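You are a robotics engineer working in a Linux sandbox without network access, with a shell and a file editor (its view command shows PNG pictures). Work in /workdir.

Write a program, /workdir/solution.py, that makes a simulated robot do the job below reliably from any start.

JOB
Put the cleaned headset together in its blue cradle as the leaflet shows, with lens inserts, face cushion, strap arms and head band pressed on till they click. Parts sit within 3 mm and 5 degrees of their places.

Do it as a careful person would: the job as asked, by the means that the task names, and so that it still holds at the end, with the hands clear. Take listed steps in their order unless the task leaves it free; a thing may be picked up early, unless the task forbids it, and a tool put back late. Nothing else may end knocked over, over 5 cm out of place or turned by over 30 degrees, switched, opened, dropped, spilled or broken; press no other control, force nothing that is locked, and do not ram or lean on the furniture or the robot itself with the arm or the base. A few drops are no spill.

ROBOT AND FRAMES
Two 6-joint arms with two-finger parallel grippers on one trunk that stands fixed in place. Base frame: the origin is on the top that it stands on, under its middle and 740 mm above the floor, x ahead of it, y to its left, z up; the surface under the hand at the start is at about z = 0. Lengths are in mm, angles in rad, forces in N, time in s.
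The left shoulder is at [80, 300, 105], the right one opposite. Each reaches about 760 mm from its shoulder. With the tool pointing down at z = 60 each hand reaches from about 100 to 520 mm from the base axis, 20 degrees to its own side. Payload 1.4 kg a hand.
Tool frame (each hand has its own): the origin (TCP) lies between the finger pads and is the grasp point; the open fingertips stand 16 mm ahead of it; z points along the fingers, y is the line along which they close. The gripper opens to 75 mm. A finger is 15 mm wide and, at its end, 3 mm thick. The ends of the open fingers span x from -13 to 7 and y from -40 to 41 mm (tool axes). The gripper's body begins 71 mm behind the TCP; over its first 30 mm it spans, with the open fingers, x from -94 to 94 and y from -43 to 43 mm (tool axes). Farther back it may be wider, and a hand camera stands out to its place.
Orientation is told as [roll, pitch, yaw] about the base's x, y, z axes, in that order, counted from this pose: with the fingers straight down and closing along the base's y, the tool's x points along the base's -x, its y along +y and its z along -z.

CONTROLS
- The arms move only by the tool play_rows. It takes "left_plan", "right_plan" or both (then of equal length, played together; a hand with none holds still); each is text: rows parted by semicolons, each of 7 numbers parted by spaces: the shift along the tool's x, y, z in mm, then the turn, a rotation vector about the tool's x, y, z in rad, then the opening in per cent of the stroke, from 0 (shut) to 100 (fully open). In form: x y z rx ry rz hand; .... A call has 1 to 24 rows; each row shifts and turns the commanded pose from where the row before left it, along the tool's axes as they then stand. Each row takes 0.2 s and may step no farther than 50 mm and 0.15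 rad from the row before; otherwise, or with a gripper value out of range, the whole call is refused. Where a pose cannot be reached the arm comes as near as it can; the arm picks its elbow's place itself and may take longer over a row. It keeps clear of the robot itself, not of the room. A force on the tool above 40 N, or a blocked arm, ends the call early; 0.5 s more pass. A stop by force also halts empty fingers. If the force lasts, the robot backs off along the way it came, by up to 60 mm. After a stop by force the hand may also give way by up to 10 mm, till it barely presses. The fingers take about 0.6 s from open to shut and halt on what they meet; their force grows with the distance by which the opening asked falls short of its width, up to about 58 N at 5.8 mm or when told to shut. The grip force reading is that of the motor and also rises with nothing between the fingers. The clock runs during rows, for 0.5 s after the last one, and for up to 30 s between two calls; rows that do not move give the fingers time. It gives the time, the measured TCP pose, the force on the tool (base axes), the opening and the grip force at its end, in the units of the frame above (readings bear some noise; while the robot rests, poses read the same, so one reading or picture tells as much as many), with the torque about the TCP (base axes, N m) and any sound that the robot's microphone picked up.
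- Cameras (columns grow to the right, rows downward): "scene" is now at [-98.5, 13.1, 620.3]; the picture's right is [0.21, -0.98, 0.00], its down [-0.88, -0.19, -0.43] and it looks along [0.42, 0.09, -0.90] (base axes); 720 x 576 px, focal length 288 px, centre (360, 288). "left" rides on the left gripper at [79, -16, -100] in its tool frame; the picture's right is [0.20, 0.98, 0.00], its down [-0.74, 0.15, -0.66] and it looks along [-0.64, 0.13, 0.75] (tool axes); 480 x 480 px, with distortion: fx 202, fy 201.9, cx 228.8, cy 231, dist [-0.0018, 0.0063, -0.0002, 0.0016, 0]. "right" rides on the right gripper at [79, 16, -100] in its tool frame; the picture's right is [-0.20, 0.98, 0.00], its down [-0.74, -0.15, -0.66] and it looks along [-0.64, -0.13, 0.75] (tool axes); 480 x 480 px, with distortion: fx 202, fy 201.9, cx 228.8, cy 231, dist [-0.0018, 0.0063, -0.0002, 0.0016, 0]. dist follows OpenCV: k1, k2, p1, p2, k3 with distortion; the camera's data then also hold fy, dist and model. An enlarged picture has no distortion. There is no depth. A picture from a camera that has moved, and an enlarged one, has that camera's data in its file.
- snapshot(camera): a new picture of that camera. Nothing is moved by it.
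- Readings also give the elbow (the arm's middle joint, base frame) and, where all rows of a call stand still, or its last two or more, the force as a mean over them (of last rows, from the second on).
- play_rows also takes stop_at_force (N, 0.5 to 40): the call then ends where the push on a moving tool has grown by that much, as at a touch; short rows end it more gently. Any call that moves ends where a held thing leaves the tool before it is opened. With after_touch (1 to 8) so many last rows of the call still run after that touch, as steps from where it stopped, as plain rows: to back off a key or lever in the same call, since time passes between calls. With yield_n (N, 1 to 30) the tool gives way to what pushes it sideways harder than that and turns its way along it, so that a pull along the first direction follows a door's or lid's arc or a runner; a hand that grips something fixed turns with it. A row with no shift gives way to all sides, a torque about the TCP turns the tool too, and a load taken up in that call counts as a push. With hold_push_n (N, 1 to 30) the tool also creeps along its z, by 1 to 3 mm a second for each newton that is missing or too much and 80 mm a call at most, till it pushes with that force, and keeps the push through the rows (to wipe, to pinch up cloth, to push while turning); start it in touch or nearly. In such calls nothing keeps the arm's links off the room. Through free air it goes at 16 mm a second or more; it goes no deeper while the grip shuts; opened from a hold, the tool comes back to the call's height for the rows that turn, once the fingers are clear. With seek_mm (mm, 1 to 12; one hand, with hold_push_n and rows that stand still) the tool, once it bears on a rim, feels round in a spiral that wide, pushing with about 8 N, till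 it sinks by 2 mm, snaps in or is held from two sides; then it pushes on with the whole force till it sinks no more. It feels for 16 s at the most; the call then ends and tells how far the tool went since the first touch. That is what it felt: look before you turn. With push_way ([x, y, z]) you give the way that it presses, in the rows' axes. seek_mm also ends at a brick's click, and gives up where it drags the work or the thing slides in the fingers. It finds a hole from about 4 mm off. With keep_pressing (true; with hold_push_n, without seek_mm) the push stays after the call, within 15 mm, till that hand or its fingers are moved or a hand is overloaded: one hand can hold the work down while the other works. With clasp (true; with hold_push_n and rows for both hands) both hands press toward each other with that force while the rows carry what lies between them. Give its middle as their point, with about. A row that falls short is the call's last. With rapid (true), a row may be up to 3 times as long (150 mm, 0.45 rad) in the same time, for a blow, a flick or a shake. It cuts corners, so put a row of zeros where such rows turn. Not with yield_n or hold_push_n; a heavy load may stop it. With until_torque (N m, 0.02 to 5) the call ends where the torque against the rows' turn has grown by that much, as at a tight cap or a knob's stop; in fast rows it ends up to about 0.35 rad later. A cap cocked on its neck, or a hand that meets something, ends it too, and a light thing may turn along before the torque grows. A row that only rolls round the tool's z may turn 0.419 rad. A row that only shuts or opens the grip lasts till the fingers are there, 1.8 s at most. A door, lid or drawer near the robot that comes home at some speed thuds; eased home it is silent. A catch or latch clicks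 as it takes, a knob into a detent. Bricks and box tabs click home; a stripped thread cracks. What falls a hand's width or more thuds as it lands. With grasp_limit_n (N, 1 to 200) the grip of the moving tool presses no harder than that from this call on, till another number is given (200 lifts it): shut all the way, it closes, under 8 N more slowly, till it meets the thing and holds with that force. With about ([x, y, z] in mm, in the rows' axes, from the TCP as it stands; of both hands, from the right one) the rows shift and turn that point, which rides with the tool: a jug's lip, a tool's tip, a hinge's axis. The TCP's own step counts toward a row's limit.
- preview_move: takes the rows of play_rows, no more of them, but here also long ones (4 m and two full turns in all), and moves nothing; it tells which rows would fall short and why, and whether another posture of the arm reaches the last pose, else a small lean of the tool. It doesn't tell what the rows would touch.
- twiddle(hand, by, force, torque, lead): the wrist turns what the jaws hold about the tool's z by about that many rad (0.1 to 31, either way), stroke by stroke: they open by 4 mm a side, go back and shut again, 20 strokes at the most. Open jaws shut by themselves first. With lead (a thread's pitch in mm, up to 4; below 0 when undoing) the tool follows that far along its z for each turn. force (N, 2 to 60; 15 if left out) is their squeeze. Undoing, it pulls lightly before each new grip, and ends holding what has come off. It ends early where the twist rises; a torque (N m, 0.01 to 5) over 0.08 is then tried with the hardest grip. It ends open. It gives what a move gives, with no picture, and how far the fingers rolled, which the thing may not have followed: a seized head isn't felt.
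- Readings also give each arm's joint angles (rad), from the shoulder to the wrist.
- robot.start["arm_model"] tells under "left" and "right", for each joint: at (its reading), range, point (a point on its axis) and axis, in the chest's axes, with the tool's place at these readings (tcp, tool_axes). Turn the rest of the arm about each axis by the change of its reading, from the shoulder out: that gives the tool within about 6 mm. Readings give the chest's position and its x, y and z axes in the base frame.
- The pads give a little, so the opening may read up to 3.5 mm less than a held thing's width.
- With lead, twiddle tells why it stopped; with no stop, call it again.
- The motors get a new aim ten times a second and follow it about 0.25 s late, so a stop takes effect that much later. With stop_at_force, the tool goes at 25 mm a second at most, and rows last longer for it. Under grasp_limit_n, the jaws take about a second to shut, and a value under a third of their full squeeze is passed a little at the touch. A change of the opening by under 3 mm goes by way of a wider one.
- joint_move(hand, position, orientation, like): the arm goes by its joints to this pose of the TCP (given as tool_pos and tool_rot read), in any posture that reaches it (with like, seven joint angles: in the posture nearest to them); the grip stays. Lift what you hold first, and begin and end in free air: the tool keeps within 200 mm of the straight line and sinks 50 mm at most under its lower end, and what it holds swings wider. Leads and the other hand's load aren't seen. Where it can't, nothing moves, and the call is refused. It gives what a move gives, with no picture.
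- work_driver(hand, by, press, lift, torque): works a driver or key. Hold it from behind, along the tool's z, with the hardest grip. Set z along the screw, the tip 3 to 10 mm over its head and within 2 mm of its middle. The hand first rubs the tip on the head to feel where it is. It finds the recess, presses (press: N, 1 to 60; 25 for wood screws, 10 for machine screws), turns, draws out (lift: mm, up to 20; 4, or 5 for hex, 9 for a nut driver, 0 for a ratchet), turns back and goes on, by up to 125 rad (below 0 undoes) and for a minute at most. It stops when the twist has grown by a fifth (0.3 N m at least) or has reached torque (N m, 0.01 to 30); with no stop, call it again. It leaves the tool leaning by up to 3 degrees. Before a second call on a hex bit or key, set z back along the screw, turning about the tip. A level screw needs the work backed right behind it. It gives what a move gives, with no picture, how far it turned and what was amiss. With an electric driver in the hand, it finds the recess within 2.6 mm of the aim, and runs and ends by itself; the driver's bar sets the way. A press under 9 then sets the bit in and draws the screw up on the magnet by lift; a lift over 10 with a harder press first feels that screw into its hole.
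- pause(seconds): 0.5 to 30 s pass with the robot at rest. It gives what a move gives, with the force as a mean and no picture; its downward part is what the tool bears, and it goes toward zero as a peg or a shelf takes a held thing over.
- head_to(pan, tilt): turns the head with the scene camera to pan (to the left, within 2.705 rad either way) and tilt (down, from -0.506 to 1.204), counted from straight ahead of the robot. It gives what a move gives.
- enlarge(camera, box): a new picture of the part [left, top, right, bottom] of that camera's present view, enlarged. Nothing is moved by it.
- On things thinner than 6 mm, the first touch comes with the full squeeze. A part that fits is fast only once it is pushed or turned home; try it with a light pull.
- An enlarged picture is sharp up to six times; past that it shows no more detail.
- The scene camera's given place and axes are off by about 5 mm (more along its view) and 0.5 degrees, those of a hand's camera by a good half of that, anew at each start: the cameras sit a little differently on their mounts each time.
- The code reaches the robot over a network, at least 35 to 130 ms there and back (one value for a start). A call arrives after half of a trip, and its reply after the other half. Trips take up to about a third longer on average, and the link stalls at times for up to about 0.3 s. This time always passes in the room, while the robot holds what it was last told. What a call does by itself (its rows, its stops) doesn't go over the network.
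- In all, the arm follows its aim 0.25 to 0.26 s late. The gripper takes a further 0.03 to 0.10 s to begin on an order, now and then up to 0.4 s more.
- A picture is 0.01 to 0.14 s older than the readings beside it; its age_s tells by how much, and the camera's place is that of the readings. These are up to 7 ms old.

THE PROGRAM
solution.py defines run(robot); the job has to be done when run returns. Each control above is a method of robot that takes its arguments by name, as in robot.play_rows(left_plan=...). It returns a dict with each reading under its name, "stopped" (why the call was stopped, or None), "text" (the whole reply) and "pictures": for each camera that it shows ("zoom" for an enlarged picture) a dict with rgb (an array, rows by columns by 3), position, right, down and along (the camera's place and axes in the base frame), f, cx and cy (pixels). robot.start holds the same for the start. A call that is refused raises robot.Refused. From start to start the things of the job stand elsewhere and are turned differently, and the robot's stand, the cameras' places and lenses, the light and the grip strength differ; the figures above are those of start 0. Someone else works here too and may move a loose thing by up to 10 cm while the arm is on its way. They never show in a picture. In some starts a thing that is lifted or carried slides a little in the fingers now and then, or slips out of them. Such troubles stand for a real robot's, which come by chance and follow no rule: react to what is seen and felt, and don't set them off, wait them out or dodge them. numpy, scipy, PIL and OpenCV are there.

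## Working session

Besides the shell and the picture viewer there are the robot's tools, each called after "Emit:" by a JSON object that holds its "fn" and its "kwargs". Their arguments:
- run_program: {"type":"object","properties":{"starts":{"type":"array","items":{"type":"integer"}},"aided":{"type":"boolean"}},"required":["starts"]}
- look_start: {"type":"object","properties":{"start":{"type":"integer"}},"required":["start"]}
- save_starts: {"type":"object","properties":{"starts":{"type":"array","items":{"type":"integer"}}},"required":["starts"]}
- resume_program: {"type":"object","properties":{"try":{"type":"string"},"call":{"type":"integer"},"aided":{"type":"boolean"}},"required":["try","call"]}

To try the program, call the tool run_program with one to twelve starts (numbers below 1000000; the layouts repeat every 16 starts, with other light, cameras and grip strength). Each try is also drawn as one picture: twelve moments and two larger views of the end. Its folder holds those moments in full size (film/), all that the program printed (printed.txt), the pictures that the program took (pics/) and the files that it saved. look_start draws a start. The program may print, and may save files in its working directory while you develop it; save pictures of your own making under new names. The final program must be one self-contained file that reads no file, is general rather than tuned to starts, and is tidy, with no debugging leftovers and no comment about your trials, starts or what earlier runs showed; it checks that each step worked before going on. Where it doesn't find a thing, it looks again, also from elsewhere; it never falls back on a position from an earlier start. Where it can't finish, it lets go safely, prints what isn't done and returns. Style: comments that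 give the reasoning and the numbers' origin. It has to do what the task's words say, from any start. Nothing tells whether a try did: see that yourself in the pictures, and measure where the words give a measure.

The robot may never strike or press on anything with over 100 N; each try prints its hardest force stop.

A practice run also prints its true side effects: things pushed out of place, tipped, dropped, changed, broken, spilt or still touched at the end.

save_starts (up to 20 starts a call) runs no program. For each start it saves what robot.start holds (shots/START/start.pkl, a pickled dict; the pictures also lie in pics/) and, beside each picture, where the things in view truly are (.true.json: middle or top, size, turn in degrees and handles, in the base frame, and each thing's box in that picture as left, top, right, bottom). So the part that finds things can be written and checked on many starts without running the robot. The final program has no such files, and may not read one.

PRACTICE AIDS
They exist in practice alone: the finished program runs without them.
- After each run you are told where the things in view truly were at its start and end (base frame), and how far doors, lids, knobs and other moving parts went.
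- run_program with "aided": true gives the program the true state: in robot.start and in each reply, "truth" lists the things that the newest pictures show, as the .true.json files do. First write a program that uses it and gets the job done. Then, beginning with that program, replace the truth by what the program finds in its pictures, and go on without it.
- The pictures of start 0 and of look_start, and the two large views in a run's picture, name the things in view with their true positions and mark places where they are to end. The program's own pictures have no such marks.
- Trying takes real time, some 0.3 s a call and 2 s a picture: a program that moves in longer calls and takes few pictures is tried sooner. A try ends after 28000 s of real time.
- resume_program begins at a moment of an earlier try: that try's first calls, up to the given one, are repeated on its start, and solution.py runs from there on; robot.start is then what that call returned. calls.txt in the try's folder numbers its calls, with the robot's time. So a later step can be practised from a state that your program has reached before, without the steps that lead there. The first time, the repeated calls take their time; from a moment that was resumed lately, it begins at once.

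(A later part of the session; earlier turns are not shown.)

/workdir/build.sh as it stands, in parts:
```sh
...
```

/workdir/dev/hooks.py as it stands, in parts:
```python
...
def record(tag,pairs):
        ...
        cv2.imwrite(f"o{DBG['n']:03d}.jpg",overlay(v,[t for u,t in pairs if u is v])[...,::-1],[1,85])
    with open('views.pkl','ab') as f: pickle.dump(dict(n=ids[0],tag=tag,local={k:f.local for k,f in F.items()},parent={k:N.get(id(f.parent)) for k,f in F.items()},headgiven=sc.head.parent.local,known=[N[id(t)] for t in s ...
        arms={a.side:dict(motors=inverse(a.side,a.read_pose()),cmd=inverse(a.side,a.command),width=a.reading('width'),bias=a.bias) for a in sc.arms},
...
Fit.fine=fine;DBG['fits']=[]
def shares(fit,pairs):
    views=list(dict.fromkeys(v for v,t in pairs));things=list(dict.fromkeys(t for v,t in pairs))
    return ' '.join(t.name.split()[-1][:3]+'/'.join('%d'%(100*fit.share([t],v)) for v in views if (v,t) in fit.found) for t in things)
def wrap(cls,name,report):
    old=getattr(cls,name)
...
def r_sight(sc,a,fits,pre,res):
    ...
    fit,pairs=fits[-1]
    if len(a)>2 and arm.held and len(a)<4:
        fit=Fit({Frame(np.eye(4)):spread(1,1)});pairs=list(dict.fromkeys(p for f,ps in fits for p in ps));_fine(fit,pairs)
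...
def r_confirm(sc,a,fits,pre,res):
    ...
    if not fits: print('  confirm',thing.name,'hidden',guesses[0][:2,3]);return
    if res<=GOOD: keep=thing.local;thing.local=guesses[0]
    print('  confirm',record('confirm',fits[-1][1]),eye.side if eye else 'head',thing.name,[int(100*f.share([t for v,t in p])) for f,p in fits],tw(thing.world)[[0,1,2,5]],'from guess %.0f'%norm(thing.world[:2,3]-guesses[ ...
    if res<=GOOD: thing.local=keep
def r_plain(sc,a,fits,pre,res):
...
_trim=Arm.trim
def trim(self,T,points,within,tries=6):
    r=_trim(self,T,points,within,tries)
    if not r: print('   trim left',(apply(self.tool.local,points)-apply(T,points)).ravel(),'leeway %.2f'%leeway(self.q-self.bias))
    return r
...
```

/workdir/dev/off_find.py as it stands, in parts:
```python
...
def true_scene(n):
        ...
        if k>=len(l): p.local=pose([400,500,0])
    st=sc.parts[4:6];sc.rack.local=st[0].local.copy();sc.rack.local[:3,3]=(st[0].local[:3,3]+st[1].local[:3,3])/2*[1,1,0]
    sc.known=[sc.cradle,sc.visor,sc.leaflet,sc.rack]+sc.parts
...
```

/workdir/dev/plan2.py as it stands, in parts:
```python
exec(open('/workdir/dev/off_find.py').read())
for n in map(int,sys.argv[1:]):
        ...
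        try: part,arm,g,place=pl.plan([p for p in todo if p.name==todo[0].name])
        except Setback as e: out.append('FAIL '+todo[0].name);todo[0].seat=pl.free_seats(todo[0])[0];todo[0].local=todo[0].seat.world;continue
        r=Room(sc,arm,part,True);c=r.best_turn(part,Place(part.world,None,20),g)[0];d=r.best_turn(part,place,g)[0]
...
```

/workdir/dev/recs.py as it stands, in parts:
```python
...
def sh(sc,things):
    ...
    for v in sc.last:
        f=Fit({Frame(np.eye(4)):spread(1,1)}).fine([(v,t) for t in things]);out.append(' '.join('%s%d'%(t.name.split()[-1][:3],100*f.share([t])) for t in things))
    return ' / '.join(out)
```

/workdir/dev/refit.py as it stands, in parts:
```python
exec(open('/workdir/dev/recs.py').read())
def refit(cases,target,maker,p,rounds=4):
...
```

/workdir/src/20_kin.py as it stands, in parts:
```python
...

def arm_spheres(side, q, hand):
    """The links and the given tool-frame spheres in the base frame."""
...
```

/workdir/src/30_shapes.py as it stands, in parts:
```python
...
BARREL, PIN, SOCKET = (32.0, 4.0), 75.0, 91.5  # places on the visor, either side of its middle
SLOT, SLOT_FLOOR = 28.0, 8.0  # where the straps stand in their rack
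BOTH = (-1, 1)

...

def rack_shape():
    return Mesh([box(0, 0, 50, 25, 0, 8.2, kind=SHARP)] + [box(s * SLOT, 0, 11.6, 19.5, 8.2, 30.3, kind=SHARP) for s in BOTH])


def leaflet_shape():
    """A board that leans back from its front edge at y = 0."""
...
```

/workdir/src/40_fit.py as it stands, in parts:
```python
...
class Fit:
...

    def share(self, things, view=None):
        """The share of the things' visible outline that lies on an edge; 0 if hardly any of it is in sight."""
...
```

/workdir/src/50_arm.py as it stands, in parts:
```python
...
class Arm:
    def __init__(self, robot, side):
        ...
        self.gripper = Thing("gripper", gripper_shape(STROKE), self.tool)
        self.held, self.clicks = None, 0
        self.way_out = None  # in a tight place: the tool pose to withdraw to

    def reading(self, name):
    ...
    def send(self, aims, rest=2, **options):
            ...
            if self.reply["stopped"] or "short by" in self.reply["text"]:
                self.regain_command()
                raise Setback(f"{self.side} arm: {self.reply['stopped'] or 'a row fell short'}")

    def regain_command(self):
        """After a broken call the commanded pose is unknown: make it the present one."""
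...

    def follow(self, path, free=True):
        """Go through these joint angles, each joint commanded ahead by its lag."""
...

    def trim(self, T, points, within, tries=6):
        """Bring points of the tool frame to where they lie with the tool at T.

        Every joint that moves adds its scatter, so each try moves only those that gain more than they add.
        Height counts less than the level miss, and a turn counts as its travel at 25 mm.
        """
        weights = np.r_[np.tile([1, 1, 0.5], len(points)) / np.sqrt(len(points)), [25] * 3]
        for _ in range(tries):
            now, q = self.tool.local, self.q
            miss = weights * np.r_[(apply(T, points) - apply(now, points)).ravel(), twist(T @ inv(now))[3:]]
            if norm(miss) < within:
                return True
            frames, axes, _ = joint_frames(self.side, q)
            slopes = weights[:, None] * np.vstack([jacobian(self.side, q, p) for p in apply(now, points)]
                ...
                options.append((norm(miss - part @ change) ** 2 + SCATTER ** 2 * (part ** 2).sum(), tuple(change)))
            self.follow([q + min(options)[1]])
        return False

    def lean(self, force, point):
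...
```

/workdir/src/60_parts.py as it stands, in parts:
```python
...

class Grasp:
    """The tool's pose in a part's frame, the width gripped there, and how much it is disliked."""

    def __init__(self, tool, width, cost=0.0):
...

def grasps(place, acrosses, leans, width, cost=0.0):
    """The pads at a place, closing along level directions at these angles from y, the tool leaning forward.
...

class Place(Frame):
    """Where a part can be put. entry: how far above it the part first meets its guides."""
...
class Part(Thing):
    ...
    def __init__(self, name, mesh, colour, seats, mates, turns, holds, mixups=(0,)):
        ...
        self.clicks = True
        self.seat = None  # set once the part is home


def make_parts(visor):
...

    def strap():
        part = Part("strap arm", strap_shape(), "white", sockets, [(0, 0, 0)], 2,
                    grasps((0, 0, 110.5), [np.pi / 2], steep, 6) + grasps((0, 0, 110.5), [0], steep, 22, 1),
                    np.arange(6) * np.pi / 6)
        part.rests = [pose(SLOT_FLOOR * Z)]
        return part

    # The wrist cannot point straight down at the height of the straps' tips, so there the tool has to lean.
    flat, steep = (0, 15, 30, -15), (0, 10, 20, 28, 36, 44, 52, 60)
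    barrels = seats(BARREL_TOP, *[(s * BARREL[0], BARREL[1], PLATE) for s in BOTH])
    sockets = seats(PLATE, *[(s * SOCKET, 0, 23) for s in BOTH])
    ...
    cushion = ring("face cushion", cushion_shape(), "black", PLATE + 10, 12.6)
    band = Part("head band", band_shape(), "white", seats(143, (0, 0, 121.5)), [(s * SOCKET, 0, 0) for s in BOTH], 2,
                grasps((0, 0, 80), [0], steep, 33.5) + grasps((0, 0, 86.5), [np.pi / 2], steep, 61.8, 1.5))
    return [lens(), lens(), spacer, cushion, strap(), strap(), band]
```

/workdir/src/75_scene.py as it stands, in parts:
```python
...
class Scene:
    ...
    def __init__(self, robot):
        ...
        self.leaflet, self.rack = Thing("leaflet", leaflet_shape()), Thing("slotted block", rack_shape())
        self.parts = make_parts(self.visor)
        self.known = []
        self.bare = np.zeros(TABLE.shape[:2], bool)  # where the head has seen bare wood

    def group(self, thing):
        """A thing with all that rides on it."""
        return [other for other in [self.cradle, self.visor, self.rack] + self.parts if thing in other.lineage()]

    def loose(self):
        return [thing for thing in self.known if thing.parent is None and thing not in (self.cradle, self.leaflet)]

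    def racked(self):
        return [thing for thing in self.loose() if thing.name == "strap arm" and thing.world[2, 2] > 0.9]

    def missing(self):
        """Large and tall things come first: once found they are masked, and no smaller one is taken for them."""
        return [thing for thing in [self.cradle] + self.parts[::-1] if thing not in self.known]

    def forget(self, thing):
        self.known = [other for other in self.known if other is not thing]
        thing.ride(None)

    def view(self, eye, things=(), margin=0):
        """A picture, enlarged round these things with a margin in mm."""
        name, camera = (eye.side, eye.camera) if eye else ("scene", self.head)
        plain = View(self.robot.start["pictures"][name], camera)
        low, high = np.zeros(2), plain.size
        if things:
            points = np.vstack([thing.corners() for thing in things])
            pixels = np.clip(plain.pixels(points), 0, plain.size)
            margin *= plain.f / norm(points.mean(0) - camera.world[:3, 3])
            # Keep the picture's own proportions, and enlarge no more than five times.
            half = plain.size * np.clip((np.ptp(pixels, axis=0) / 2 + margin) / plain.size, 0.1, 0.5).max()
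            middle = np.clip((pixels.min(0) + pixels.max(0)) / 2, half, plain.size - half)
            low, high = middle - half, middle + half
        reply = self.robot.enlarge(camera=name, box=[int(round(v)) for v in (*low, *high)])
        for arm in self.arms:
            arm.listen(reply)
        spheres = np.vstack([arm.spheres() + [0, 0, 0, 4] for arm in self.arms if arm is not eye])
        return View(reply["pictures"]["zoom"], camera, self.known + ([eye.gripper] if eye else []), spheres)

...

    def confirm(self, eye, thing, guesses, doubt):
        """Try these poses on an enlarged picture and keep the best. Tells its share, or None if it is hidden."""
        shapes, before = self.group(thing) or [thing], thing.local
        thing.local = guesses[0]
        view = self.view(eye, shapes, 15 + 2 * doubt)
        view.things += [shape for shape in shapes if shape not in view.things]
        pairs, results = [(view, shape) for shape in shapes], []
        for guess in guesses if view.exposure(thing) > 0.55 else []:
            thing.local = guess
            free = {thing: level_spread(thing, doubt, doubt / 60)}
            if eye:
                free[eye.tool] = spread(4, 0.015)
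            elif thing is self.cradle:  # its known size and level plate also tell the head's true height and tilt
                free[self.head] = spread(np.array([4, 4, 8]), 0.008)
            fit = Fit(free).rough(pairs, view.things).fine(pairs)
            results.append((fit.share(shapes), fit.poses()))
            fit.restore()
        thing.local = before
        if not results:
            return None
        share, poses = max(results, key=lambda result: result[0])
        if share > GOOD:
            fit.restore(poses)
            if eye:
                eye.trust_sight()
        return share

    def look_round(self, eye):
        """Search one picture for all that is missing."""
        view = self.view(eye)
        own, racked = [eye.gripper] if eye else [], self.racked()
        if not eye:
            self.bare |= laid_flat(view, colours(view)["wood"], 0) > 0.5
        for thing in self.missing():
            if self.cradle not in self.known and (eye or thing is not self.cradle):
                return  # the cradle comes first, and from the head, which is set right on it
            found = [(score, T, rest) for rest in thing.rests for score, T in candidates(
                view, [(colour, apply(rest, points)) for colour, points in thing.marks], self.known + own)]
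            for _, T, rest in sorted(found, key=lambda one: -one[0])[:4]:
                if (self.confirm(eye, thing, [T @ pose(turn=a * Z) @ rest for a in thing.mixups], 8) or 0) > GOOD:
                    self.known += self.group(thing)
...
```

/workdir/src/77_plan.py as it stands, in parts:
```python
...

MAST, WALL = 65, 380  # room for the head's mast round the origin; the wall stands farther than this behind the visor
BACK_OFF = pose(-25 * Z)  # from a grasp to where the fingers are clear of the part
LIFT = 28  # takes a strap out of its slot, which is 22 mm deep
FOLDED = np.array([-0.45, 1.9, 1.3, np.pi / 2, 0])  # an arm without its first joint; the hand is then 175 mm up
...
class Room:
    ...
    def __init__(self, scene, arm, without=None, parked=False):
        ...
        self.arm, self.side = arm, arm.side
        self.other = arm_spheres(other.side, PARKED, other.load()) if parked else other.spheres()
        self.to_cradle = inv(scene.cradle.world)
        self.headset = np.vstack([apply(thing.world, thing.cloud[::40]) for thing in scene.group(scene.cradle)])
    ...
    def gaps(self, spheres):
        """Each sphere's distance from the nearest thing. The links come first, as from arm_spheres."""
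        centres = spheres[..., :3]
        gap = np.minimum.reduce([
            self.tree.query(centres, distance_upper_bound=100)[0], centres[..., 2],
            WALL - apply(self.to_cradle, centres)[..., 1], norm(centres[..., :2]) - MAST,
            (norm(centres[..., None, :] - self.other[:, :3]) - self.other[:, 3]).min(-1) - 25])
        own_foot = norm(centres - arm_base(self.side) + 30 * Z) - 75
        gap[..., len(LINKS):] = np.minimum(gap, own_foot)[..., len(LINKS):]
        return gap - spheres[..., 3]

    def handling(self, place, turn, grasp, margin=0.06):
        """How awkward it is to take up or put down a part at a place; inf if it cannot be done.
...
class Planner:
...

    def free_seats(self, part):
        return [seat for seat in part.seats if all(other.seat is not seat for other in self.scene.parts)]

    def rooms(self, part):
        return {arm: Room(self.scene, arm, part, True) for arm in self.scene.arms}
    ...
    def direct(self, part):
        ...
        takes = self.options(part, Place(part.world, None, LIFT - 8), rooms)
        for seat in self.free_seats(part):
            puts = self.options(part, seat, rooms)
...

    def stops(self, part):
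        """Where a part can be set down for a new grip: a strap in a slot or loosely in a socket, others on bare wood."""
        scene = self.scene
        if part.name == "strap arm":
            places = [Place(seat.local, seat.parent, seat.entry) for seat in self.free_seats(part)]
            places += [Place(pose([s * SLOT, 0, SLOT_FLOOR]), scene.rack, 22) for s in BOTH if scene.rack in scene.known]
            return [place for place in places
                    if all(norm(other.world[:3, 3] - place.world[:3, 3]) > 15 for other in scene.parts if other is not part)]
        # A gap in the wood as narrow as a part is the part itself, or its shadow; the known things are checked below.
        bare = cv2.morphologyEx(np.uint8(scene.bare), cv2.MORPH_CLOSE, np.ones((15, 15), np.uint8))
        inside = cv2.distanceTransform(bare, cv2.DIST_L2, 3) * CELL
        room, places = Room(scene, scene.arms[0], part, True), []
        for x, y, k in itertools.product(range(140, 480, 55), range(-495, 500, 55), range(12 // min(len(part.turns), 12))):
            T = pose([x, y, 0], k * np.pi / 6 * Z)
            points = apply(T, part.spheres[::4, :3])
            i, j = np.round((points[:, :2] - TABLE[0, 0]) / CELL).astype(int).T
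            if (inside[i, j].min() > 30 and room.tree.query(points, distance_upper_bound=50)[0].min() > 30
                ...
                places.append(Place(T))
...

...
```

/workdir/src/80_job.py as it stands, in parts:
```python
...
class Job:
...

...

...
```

```bash
cd /workdir && cat > /tmp/e.py <<'E'
exec(open('/workdir/dev/ed.py').read())
# --- body
sub('src/20_kin.py','''def arm_spheres(side, q, hand):''','''# The arms' feet and the head's mast, which leans back, as spheres. They are some 20 mm larger than
# life: this is where preview_move has the robot keep clear of itself.
FEET = [(65, s * 300 + y, z, radius) for s in SIDES.values()
        for y, z, radius in ((-74, 30, 54), (-37, 30, 54), (37, 30, 54), (74, 30, 54), (0, 50, 72), (0, 95, 72))]
BODY = np.array(FEET + [(-z / 3, 0, z, 75 if z < 60 else 52) for z in range(10, 500, 40)])


def arm_spheres(side, q, hand):''')
sub('src/77_plan.py','''MAST, WALL = 65, 380  # room for the head's mast round the origin; the wall stands farther than this behind the visor
BACK_OFF = pose(-25 * Z)  # from a grasp to where the fingers are clear of the part
''','''WALL = 380  # the wall stands farther than this behind the visor
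BACK_OFF = pose(-35 * Z)  # from a grasp to where the fingers are clear of the part
''')
between('src/77_plan.py','''        centres = spheres[..., :3]
        gap =''','''    def handling''','''        centres = spheres[..., :3]
        robot = norm(centres[..., None, :] - self.robot[:, :3]) - self.robot[:, 3]
        robot[..., :len(LINKS), :len(FEET)] = np.inf  # the links stand on a foot
        return np.minimum.reduce([self.tree.query(centres, distance_upper_bound=100)[0], centres[..., 2], robot.min(-1),
                                  WALL - apply(self.to_cradle, centres)[..., 1]]) - spheres[..., 3]

''')
sub('src/77_plan.py','''        self.other = arm_spheres(other.side, PARKED, other.load()) if parked else other.spheres()
''','''        spheres = arm_spheres(other.side, PARKED if parked else other.q, other.load())
        self.robot = np.vstack([BODY, spheres + [0, 0, 0, 25]])
''')
# --- command anchoring
between('src/50_arm.py','''    def regain_command''','''    def follow''','''    def anchor(self):
        """Make the commanded pose known again after a broken call: rows only tell steps, joint_move tells a pose."""
        with contextlib.suppress(self.robot.Refused):
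            self.take_in(self.robot.joint_move(
                hand=self.side, position=self.command[:3, 3].tolist(), like=list(self.reading("joint angles")),
                orientation=Rotation.from_matrix((self.command @ DOWN)[:3, :3]).as_euler("xyz").tolist()))

''')
sub('src/50_arm.py','''                self.regain_command()
''','''                self.command, self.adrift = self.read_pose(), True
                if "commanded pose is now the measured one" not in self.reply["text"]:
                    self.anchor()
''')
sub('src/50_arm.py','''        self.held, self.clicks = None, 0
''','''        self.held, self.clicks = None, 0
        self.adrift = False  # a call broke off in a tight place, so the commanded pose may be a little different
''')
sub('src/80_job.py','''        arm.follow(Room(self.scene, arm, arm.held).route(arm.q, goal))
''','''        arm.follow(Room(self.scene, arm, arm.held).route(arm.q, goal))
        if arm.adrift:
            arm.anchor()
            arm.adrift = False
''')
# --- trim tells what is left
between('src/50_arm.py','''    def trim''','''            frames, axes, _''','''    def trim(self, T, points, within, tries=6):
        """Bring points of the tool frame to where they lie with the tool at T; tells the miss that is left.

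        Every joint that moves adds its scatter, so each try moves only those that gain more than they add.
        Height counts less than the level miss, and a turn counts as its travel at 25 mm.
        """
        weights = np.r_[np.tile([1, 1, 0.5], len(points)) / np.sqrt(len(points)), [25] * 3]
        for attempt in itertools.count():
            now, q = self.tool.local, self.q
            miss = weights * np.r_[(apply(T, points) - apply(now, points)).ravel(), twist(T @ inv(now))[3:]]
            if norm(miss) < within or attempt == tries:
                return norm(miss)
''')
sub('src/50_arm.py','''            self.follow([q + min(options)[1]])
        return False
''','''            self.follow([q + min(options)[1]])
''')
between('src/80_job.py','''        def tool(back):''','''        # The pads give''','''        def tool(back=np.eye(4)):
            return part.world @ grasp.tool @ back

        arm.opening = grasp.opening
        self.approach(arm, lambda: tool(BACK_OFF), part)
        arm.way_out = tool(BACK_OFF)
        for back in (5, 0):
            scene.sight(arm, part, 2)
            arm.line(tool(pose(-back * Z)), 6)
        if arm.trim(tool(), [PAD], 1.0, 3) > 3.5:  # half the room beside each finger
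            raise Setback(f"the fingers do not get round the {part.name}")
        arm.grip(0)
''')
# --- deeper band grip
between('src/60_parts.py','''def grasps''','''class Place''','''def grasps(place, acrosses, leans, width, cost=0.0, depth=0.0):
    """The pads at a place or by a depth past it, closing level at these angles from y, the tool leaning forward.

    Upright grasps are liked best: the camera then looks down on the work.
    """
    return [Grasp(pose(place, across * Z) @ DOWN @ pose(turn=-np.radians(lean) * Y) @ pose(depth * Z - PAD), width,
                  cost + abs(lean) / 30) for across in acrosses for lean in leans]


''')
sub('src/60_parts.py','''    band = Part("head band", band_shape(), "white", seats(143, (0, 0, 121.5)), [(s * SOCKET, 0, 0) for s in BOTH], 2,
                grasps((0, 0, 80), [0], steep, 33.5) + grasps((0, 0, 86.5), [np.pi / 2], steep, 61.8, 1.5))
''','''    # The band is the heaviest part, so its block goes deep between the fingers. End to end only its top can be had.
    band = Part("head band", band_shape(), "white", seats(143, (0, 0, 121.5)), [(s * SOCKET, 0, 0) for s in BOTH], 2,
                grasps((0, 0, 80), [0], steep, 33.5, depth=14) + grasps((0, 0, 86.5), [np.pi / 2], steep, 61.8, 4))
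''')
sub('dev/hooks.py','''    if not r: print('   trim left',''','''    if r>within: print('   trim left',''')
E
python /tmp/e.py && grep -n "racked\|find_rack\|\.rests\|MAST\|\.other" src/*.py dev/hooks.py
```

```text
src/30_shapes.py:232:        self.rests = [np.eye(4)]  # how it may rest on the table
src/60_parts.py:66:        part.rests = [pose(SLOT_FLOOR * Z)]
src/75_scene.py:32:    def racked(self):
src/75_scene.py:99:        own, racked = [eye.gripper] if eye else [], self.racked()
src/75_scene.py:105:            found = [(score, T, rest) for rest in thing.rests for score, T in candidates(
src/75_scene.py:113:        if self.racked() != racked:
src/75_scene.py:114:            self.find_rack()
src/75_scene.py:123:    def find_rack(self):
src/75_scene.py:125:        straps = self.racked()
src/75_scene.py:199:        if thing in self.racked():
```

```bash
cd /workdir && cat > /tmp/e.py <<'E'
exec(open('/workdir/dev/ed.py').read())
between('src/40_fit.py','''    def share(self''',None,'''    def share(self, pairs):
        """The share of the outline in these (view, thing) pairs that lies on an edge; 0 if hardly any is in sight."""
        misses = np.concatenate([self.found[pair] for pair in pairs if pair in self.found] + [[]])
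        return np.mean(np.abs(misses) < 1.5) if len(misses) >= 25 else 0.0


''')
sub('src/30_shapes.py','''SLOT, SLOT_FLOOR = 28.0, 8.0  # where the straps stand in their rack
''','''SLOTS = ((0, 0, 8), (56, 0, 8))  # where the straps stand in their rack
''')
between('src/30_shapes.py','''def rack_shape''','''def leaflet_shape''','''def rack_shape():
    return Mesh([box(28, 0, 50, 25, 0, 8.2, kind=SHARP)] + [box(x, 0, 11.6, 19.5, 8.2, 30.3, kind=SHARP) for x, _, _ in SLOTS])


''')
sub('src/60_parts.py','''        self.seat = None  # set once the part is home
''','''        self.seat = None  # set once the part is home
        self.last_seen = np.full(2, np.inf)  # where over the table it went missing
''')
between('src/60_parts.py','''    def strap():''','''    # The wrist cannot''','''    def strap():
        holds = grasps((0, 0, 110.5), [np.pi / 2], steep, 6) + grasps((0, 0, 110.5), [0], steep, 22, 1)
        for leans in (np.array([45, 60, 90]), np.array([-45, -60, -90])):  # lying, it is taken with the pads 10 mm up
            holds += grasps((-3.5 * np.sign(leans[0]), 0, 110.5), [0], leans, 22, 3)
        part = Part("strap arm", strap_shape(), "white", sockets, [(0, 0, 0)], 2, holds, (0, np.pi))
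        part.rests = [pose([-60, 0, 2.9], FALLEN * Y)]
        return part

''')
sub('src/60_parts.py','''grasps((0, 0, 86.5), [np.pi / 2], steep, 61.8, 4))
''','''grasps((0, 0, 86.5), [np.pi / 2], steep + fallen, 61.8, 4))
    band.rests.append(pose([0, 45, 14.4], FALLEN * X))
''')
sub('src/60_parts.py','''    flat, steep = (0, 15, 30, -15), (0, 10, 20, 28, 36, 44, 52, 60)
''','''    flat, steep, fallen = (0, 15, 30, -15), (0, 10, 20, 28, 36, 44, 52, 60), (75, 90, -45, -60, -75, -90)
''')
sub('src/60_parts.py','''

class Grasp:''','''
FALLEN = np.pi / 2 - 0.032  # a strap or the band on its side rests on one end and on its collar or block


class Grasp:''')

between('src/75_scene.py','''        self.parts = make_parts''','''    def view(self''','''        self.parts = make_parts(self.visor)
        self.known = []
        self.bare = np.zeros(TABLE.shape[:2], bool)  # where the head has seen bare wood

    def group(self, thing):
        """A thing with all that rides on it."""
        return [other for other in [self.cradle, self.visor, self.rack] + self.parts if thing in other.lineage()]

    def loose(self):
        return [thing for thing in self.known if thing.parent is None and thing not in (self.cradle, self.leaflet)]

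    def missing(self):
        """Large and tall parts come first: once found they are masked, and no smaller one is taken for them."""
        return [part for part in self.parts[::-1] if part not in self.known]

    def forget(self, part):
        self.known = [thing for thing in self.known if thing is not part]
        part.ride(None)
        part.last_seen = part.world[:2, 3]

    def free_seats(self, part):
        return [seat for seat in part.seats if all(other.seat is not seat for other in self.parts)]

    def perches(self, part):
        """Where a part can stand off the table: on the catch of a free seat, and a strap in a free slot."""
        places = [Place(raised(seat.local, 2), seat.parent, seat.entry - 2) for seat in self.free_seats(part)]
        if part.name == "strap arm" and self.rack in self.known:
            places += [Place(pose(slot), self.rack, 22) for slot in SLOTS]
        others = [other for other in self.loose() if other.name == part.name and other is not part]
        return [place for place in places if all(norm(other.world[:3, 3] - place.world[:3, 3]) > 15 for other in others)]

    def play(self, thing, doubt):
        """How a loose thing may differ from where it was seen. On a perch it can also lean and sit higher."""
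        turn = max(doubt / 60, 0.04)
        if thing.corners()[:, 2].min() > 4:
            return spread(np.array([doubt, doubt, 1]), np.array([0.02, 0.02, turn]))
        return level_spread(thing, doubt, turn)

''')
sub('src/75_scene.py','''        spheres = np.vstack([arm.spheres() + [0, 0, 0, 4] for arm in self.arms if arm is not eye])
''','''        spheres = np.vstack([BODY - [0, 0, 0, 24]] + [arm.spheres() + [0, 0, 0, 4] for arm in self.arms if arm is not eye])
''')
sub('src/75_scene.py','''        reply = self.robot.enlarge(camera=name, box=[int(round(v)) for v in (*low, *high)])
        for arm in self.arms:
            arm.listen(reply)
''','''        reply = self.robot.enlarge(camera=name, box=[int(round(v)) for v in (*low, *high)])
        for arm in self.arms:
            arm.listen(reply)
''')
between('src/75_scene.py','''    def confirm(self''',None,'''    def confirm(self, eye, thing, guesses, doubt):
        """Try these poses on an enlarged picture and keep the best. Tells whether one fits, or None if it is hidden."""
        shapes, before = self.group(thing), thing.local
        thing.local = guesses[0]
        view = self.view(eye, shapes, 15 + 2 * doubt)
        view.things += [shape for shape in shapes if shape not in view.things]
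        pairs, results = [(view, shape) for shape in shapes], []
        for guess in guesses if view.exposure(thing) > 0.55 else []:
            thing.local = guess
            free = {thing: self.play(thing, doubt)}
            if eye:
                free[eye.tool] = spread(4, 0.015)
            elif thing is self.cradle:  # its known size and level plate also tell the head's true height and tilt
                free[self.head] = spread(np.array([4, 4, 8]), 0.008)
            fit = Fit(free).rough(pairs, view.things).fine(pairs)
            results.append((fit.share(pairs) * all(fit.share([pair]) > 0.4 for pair in pairs), fit.poses()))
            fit.restore()
        thing.local = before
        if not results:
            return None
        share, poses = max(results, key=lambda result: result[0])
        if share > GOOD:
            fit.restore(poses)
            self.known += [shape for shape in shapes if shape not in self.known]
            if eye:
                eye.trust_sight()
        return bool(share > GOOD)

    def search(self, eye, view, thing):
        """Try the four places on the table where the picture looks most like the thing."""
        covered = self.known + ([eye.gripper] if eye else [])
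        found = [(score, T, rest) for rest in thing.rests for score, T in candidates(
            view, [(colour, apply(rest, points)) for colour, points in thing.marks], covered)]
        return any(self.confirm(eye, thing, [T @ pose(turn=a * Z) @ rest for a in thing.mixups], 8)
                   for _, T, rest in sorted(found, key=lambda one: -one[0])[:4])

    def search_rack(self, eye, view):
        """The rack is of the table's own wood, so it is found by the missing straps that stand in it."""
        straps = [part for part in self.missing() if part.name == "strap arm"]
        for strap, slot in zip(straps, SLOTS):
            strap.parent, strap.local = self.rack, pose(slot)
        self.rack.marks = [(colour, apply(strap.local, points)) for strap in straps for colour, points in strap.marks]
        self.rack.mixups = np.arange(12) * np.pi / 6 if len(straps) == 1 else (0,)
        found = self.search(eye, view, self.rack)
        for strap in straps:
            strap.ride(None)
        return found

    def look_round(self, eye):
        """Search one picture for all that is missing."""
        view = self.view(eye)
        if not eye:
            self.bare |= laid_flat(view, colours(view)["wood"], 0) > 0.5
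        if self.cradle not in self.known:  # it comes first, since the head is set right on it
            if eye or not self.search(eye, view, self.cradle):
                return
            self.find_leaflet(view)
        for part in self.missing():
            near = [place for place in self.perches(part) if norm(place.world[:2, 3] - part.last_seen) < 120]
            if not (part in self.known or any(self.confirm(eye, part, [place.world], 1.5) for place in near)
                    or part.name == "strap arm" and self.search_rack(eye, view)):
                self.search(eye, view, part)

    def find_leaflet(self, view):
        """The leaflet stands behind the cradle and faces the same way."""
        self.leaflet.local = self.cradle.world @ pose(190 * Y)
        pairs = [(view, self.leaflet)]
        Fit({self.leaflet: spread(np.array([55, 28, 0.1]), np.array([0.002, 0.002, 0.05]))}).rough(pairs).fine(pairs)
        self.known.append(self.leaflet)

    def review(self):
        """See whether the loose parts are still where they were: someone else works here too."""
        for thing in self.loose():
            if thing is not self.rack and self.confirm(None, thing, [thing.local], 3) is False:
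                self.forget(thing)

    # ----- measuring a hand against the things

    def feel(self, arm, view=None):
        """Measure how the held part lies in the fingers, from a picture of its own unless one is given.

        It can slide along the pads and turn about their axis, but mostly it stays put. So that an edge
        behind it is not taken for a slide, a new pose has to fit clearly better than the old one.
        """
        part = arm.held
        pairs, results = [(view or self.view(arm, [part], 20), part)], []
        for slide, handicap in ((0.1, 0 if view else 0.1), (1.5, 0.05), (6, 0.1)):
            if results and max(results)[0] > 0.93 - handicap:
                break
            play = spread(np.array([slide, min(slide, 1), slide]), np.minimum(slide / 50, [0.025, 1, 0.025]),
                          inv(part.local) @ pose(PAD))
            fit = Fit({part: play}).rough(pairs, [arm.gripper]).fine(pairs)
            results.append((fit.share(pairs) - handicap, slide, fit.share(pairs), part.local))
            fit.restore()
        *_, share, lie = max(results)
        if share < GOOD:
            raise Setback(f"the {part.name} cannot be made out in the fingers")
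        part.local = lie

    def sight(self, arm, target, doubt, cross=False):
        """Correct the hand's pose, doubtful by so many mm, from the target and its neighbours in the hand's picture.

        With cross, or if the hand sees little of the target, the head's picture of the held part counts too.
        """
        shapes, held = self.group(target), [arm.held] if arm.held else []
        near = self.view(arm, shapes + held, 12 + 3 * doubt)
        fars = [self.view(None, shapes + held, 12 + 3 * doubt)] if held and (cross or near.exposure(target) < 0.2) else []
        if held:
            self.feel(arm, near)
        around = [thing for thing in self.known if thing not in held + [self.leaflet] and near.exposure(thing) > 0.05]
        telling = [(near, thing) for thing in around] + [(far, arm.held) for far in fars]  # these move with the hand
        pairs = telling + [(far, shape) for far in fars for shape in shapes]
        free = {thing: self.play(thing, 2) for thing in around if thing in self.loose()}
        free[self.visor] = level_spread(self.visor, 0.2, 0.003)  # it has a little play in the cradle
        free[self.head] = spread(0.3, 0.0005)
        if fars:
            pairs.append((near, arm.held))
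            free[arm.held] = spread(0.3, 0.004)
        for slack in (doubt, 2 * doubt + 2):
            tool = {arm.tool: spread(slack, slack / 250)}
            fit = Fit({**tool, **free})
            Fit(tool).rough(telling, held + [arm.gripper])
            if target in free:
                Fit({target: self.play(target, slack)}).rough([(near, target)], near.things)
            if fit.fine(pairs).share([pair for pair in telling if pair[1] in shapes + held]) > GOOD:
                return arm.trust_sight()
            fit.restore()
        if target in self.parts:
            self.forget(target)
        raise Setback(f"the {target.name} is not seen where it should be")


''')
# planner
sub('src/77_plan.py','''    def free_seats(self, part):
        return [seat for seat in part.seats if all(other.seat is not seat for other in self.scene.parts)]

''','')
s=open('/workdir/src/77_plan.py').read().replace('self.free_seats(','self.scene.free_seats(');open('/workdir/src/77_plan.py','w').write(s)
between('src/77_plan.py','''    def stops(self''','''    def stopover''','''    def stops(self, part):
        """Where a part can be set down for a new grip: on bare wood, and a strap also on its perches."""
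        scene = self.scene
        # A gap in the wood as narrow as a part is the part itself, or its shadow; the known things are checked below.
        bare = cv2.morphologyEx(np.uint8(scene.bare), cv2.MORPH_CLOSE, np.ones((15, 15), np.uint8))
        inside = cv2.distanceTransform(bare, cv2.DIST_L2, 3) * CELL
        room, places = Room(scene, scene.arms[0], part, True), scene.perches(part) if part.name == "strap arm" else []
        yaws = np.arange(12 if len(part.turns) < 12 else 1) * np.pi / 6
        for x, y, yaw, rest in itertools.product(range(140, 480, 55), range(-495, 500, 55), yaws, part.rests):
            T = pose([x, y, 0], yaw * Z) @ rest
            points = apply(T, part.spheres[::4, :3])
            i, j = np.round((points[:, :2] - TABLE[0, 0]) / CELL).astype(int).T
            if (inside[i, j].min() > 30 and room.tree.query(points, distance_upper_bound=50)[0].min() > 30
                    and (norm(points[:, None] - BODY[:, :3]) - BODY[:, 3]).min() > 20):
                places.append(Place(T))
        return places

''')
sub('src/80_job.py','''                self.fit_on(arm, goal, 5)  # short of the catch''','''                self.fit_on(arm, goal, 3)  # let go short of the catch''')
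# hooks
between('dev/hooks.py','''def shares(fit''','''def wrap(''','''def shares(fit,pairs):
    views=list(dict.fromkeys(v for v,t in pairs));things=list(dict.fromkeys(t for v,t in pairs))
    return ' '.join(t.name.split()[-1][:3]+'/'.join('%d'%(100*fit.share([(v,t)])) for v in views if (v,t) in fit.found) for t in things)
''')
sub('dev/hooks.py','''    with open('views.pkl','ab')''','''    if not ids: return ids
    with open('views.pkl','ab')''')
sub('dev/hooks.py','''[int(100*f.share([t for v,t in p])) for f,p in fits]''','''res,[int(100*f.share(p)) for f,p in fits]''')
sub('dev/hooks.py','''    if res<=GOOD: keep=''','''    if not res: keep=''')
sub('dev/hooks.py','''    if res<=GOOD: thing.local=keep''','''    if not res: thing.local=keep''')
sub('dev/hooks.py','''    if len(a)>2 and arm.held and len(a)<4:''','''    if len(a)>2 and arm.held and len({v for v,t in pairs})<2:''')
sub('dev/recs.py','''100*f.share([t])''','''100*f.share([(v,t)])''')
sub('dev/off_find.py','''sc.rack.local=st[0].local.copy();sc.rack.local[:3,3]=(st[0].local[:3,3]+st[1].local[:3,3])/2*[1,1,0]''','''d=st[1].local[:3,3]-st[0].local[:3,3];sc.rack.local=pose(st[0].local[:3,3]*[1,1,0],np.arctan2(d[1],d[0])*Z)''')
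s=open('/workdir/dev/plan2.py').read().replace('pl.free_seats','sc.free_seats');open('/workdir/dev/plan2.py','w').write(s)
E
python /tmp/e.py && sed -n '/def get_ready/,/def pick/p' src/80_job.py | head -5 && (python dev/plan2.py 0 1 2 3 4 5 6 7 > /tmp/p1.txt & python dev/plan2.py 8 9 10 11 12 13 14 15 > /tmp/p2.txt; wait; cat /tmp/p1.txt /tmp/p2.txt | cut -c1-330)
```

```text
    def get_ready(self):
        """Fold the arms out of the head's sight, find everything, and let each hand take its bearings on the cradle."""
        for arm in self.scene.arms:
            up = lifted(arm.q, 0.3)
            arm.follow(np.vstack([np.linspace(arm.q, up, 5)[1:], np.linspace(up, np.r_[up[0], FOLDED], 10)[1:]]))
0 lens l w46 l0 0.8+0.7 | lens l w46 l0 0.8+0.7 | spac l w8 l15 0.2+0.4 | face l w13 l30 0.3+0.0 | stra l w6 l10 2.2+1.1 | stra r w6 l36 0.0+0.0 | head r w34 l44 0.0+0.8 9s
1 lens l w46 l0 0.8+1.0 | lens l w46 l0 0.8+0.7 | spac l w8 l15 0.2+0.2 | face r w13 l15 0.3+0.0* | stra l w6 l36 0.1+0.0 | stra r w6 l28 0.0+0.0 | head r w34 l36 0.0+0.0 11s
2 lens l w46 l0 0.8+0.7 | lens l w46 l0 0.8+0.7 | spac l w8 l0 0.1+0.1 | face r w13 l30 0.3+0.0 | stra r w6 l36 0.0+0.0 | stra l w6 l28 0.1+0.0 | head r w34 l20 0.0+0.0 STOP[140.  55.   0.] | head r w34 l44 0.0+0.8 11s
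3 lens l w46 l15 0.9+0.8 | lens r w46 l0 0.8+0.8 | spac l w8 l15 0.2+0.2 | face r w13 l15 0.3+0.0 | stra r w6 l20 0.5+0.0 | stra r w6 l36 0.0+0.0 | head r w34 l28 0.6+1.6 11s
4 lens l w46 l0 0.8+0.7 | lens l w46 l0 0.8+0.7 | spac l w8 l0 0.1+0.6 | face l w13 l30 0.4+0.0 | stra l w6 l28 0.0+0.0 | stra l w6 l20 0.0+0.0 | head r w34 l44 0.0+0.0 9s
5 lens l w46 l0 0.8+0.7 | lens l w46 l0 0.8+0.7 | spac l w8 l0 0.1+0.1 | face r w13 l0 0.2+0.2 STOP[ 195. -110.    0.] | face l w13 l0 0.2+0.0 | stra l w22 l20 0.0+1.3 STOP[310. 158.  25.] | stra l w6 l20 0.0+0.0 | stra r w22 l44 0.0+0.0 | head l w62 l36 0.0+0.0* 13s
6 lens l w46 l0 0.8+0.7 | lens l w46 l0 0.8+0.7 | spac l w8 l15 0.5+2.1 | face l w13 l30 0.3+0.0 | stra l w6 l36 0.0+0.0 | stra l w6 l28 0.0+0.0 | head r w34 l44 0.0+0.0 10s
7 lens r w46 l15 0.9+0.7 | lens r w46 l0 0.8+0.8 | spac r w8 l15 0.3+0.2 | face r w13 l15 0.3+0.3 STOP[ 470. -495.    0.] | face r w13 l0 0.2+1.0 | stra r w6 l36 0.0+0.0 | stra r w6 l28 0.0+0.0 | head r w62 l36 0.0+0.0* 8s
8 lens l w46 l0 0.8+0.7 | lens l w46 l0 0.8+0.7 | spac l w8 l15 0.2+2.1 | face r w13 l30 0.3+0.0 | stra l w6 l28 0.1+0.0 | stra l w6 l20 0.2+0.0 | head r w34 l0 0.0+0.0 STOP[ 305. -330.    0.] | head r w34 l44 0.0+0.0 11s
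9 lens l w46 l0 0.8+0.7 | lens l w46 l0 0.8+0.7 | spac l w8 l0 0.1+0.1 | face l w13 l30 0.3+0.1 | stra l w6 l20 0.0+0.0 | stra l w6 l20 0.0+0.0 | head l w62 l36 0.0+0.0* 9s
10 lens l w46 l0 0.8+1.0 | lens l w46 l0 0.8+0.7 | spac l w8 l15 0.2+0.2 | face r w13 l15 0.3+0.3 | stra r w6 l52 0.0+0.2 | stra r w6 l28 0.0+0.0 | head r w34 l36 0.0+0.0 10s
11 lens l w46 l0 0.8+1.0 | lens l w46 l0 0.8+0.7 | spac l w8 l15 0.2+0.2 | face r w13 l15 0.3+0.0* | stra r w6 l52 0.0+0.2 | stra r w6 l28 0.0+0.0 | head r w34 l36 0.0+0.0 9s
12 lens l w46 l15 0.9+0.8 | lens r w46 l0 0.8+0.8 | spac l w8 l0 0.1+0.1 STOP[360. 275.   0.] | spac l w8 l15 0.2+0.2 | face r w13 l0 1.0+1.4* | stra r w6 l36 0.0+0.0 | stra r w6 l20 0.0+0.0 | head l w34 l36 0.0+0.0 11s
13 lens l w46 l0 0.8+0.7 | lens l w46 l0 0.8+0.7 | spac l w8 l0 0.1+0.1 | face r w13 l0 0.2+0.2 STOP[ 360. -220.    0.] | face r w13 l30 0.3+0.0 | stra l w6 l36 0.0+0.0 | stra l w6 l28 0.0+0.0 | head r w34 l44 0.0+0.0 11s
14 lens l w46 l0 0.8+1.0 | lens l w46 l0 0.8+0.7 | spac l w8 l0 0.1+0.1 STOP[195. 220.   0.] | spac l w8 l15 0.2+0.2 | face r w13 l15 0.3+0.3 | stra l w22 l36 0.0+0.0 | stra r w6 l28 0.4+0.0 | head r w34 l36 0.0+0.0 11s
15 lens l w46 l0 0.8+1.0 | lens l w46 l0 0.8+0.7 | spac l w8 l15 0.2+0.2 | face r w13 l15 0.3+0.3 | stra r w6 l52 0.0+0.2 | stra r w6 l28 0.0+0.0 | head r w34 l36 0.0+0.0 10s
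```

```bash
cd /workdir && ./build.sh dev/hooks.py && python -c "import ast;ast.parse(open('solution.py').read())"
```

```text
(no output)
```

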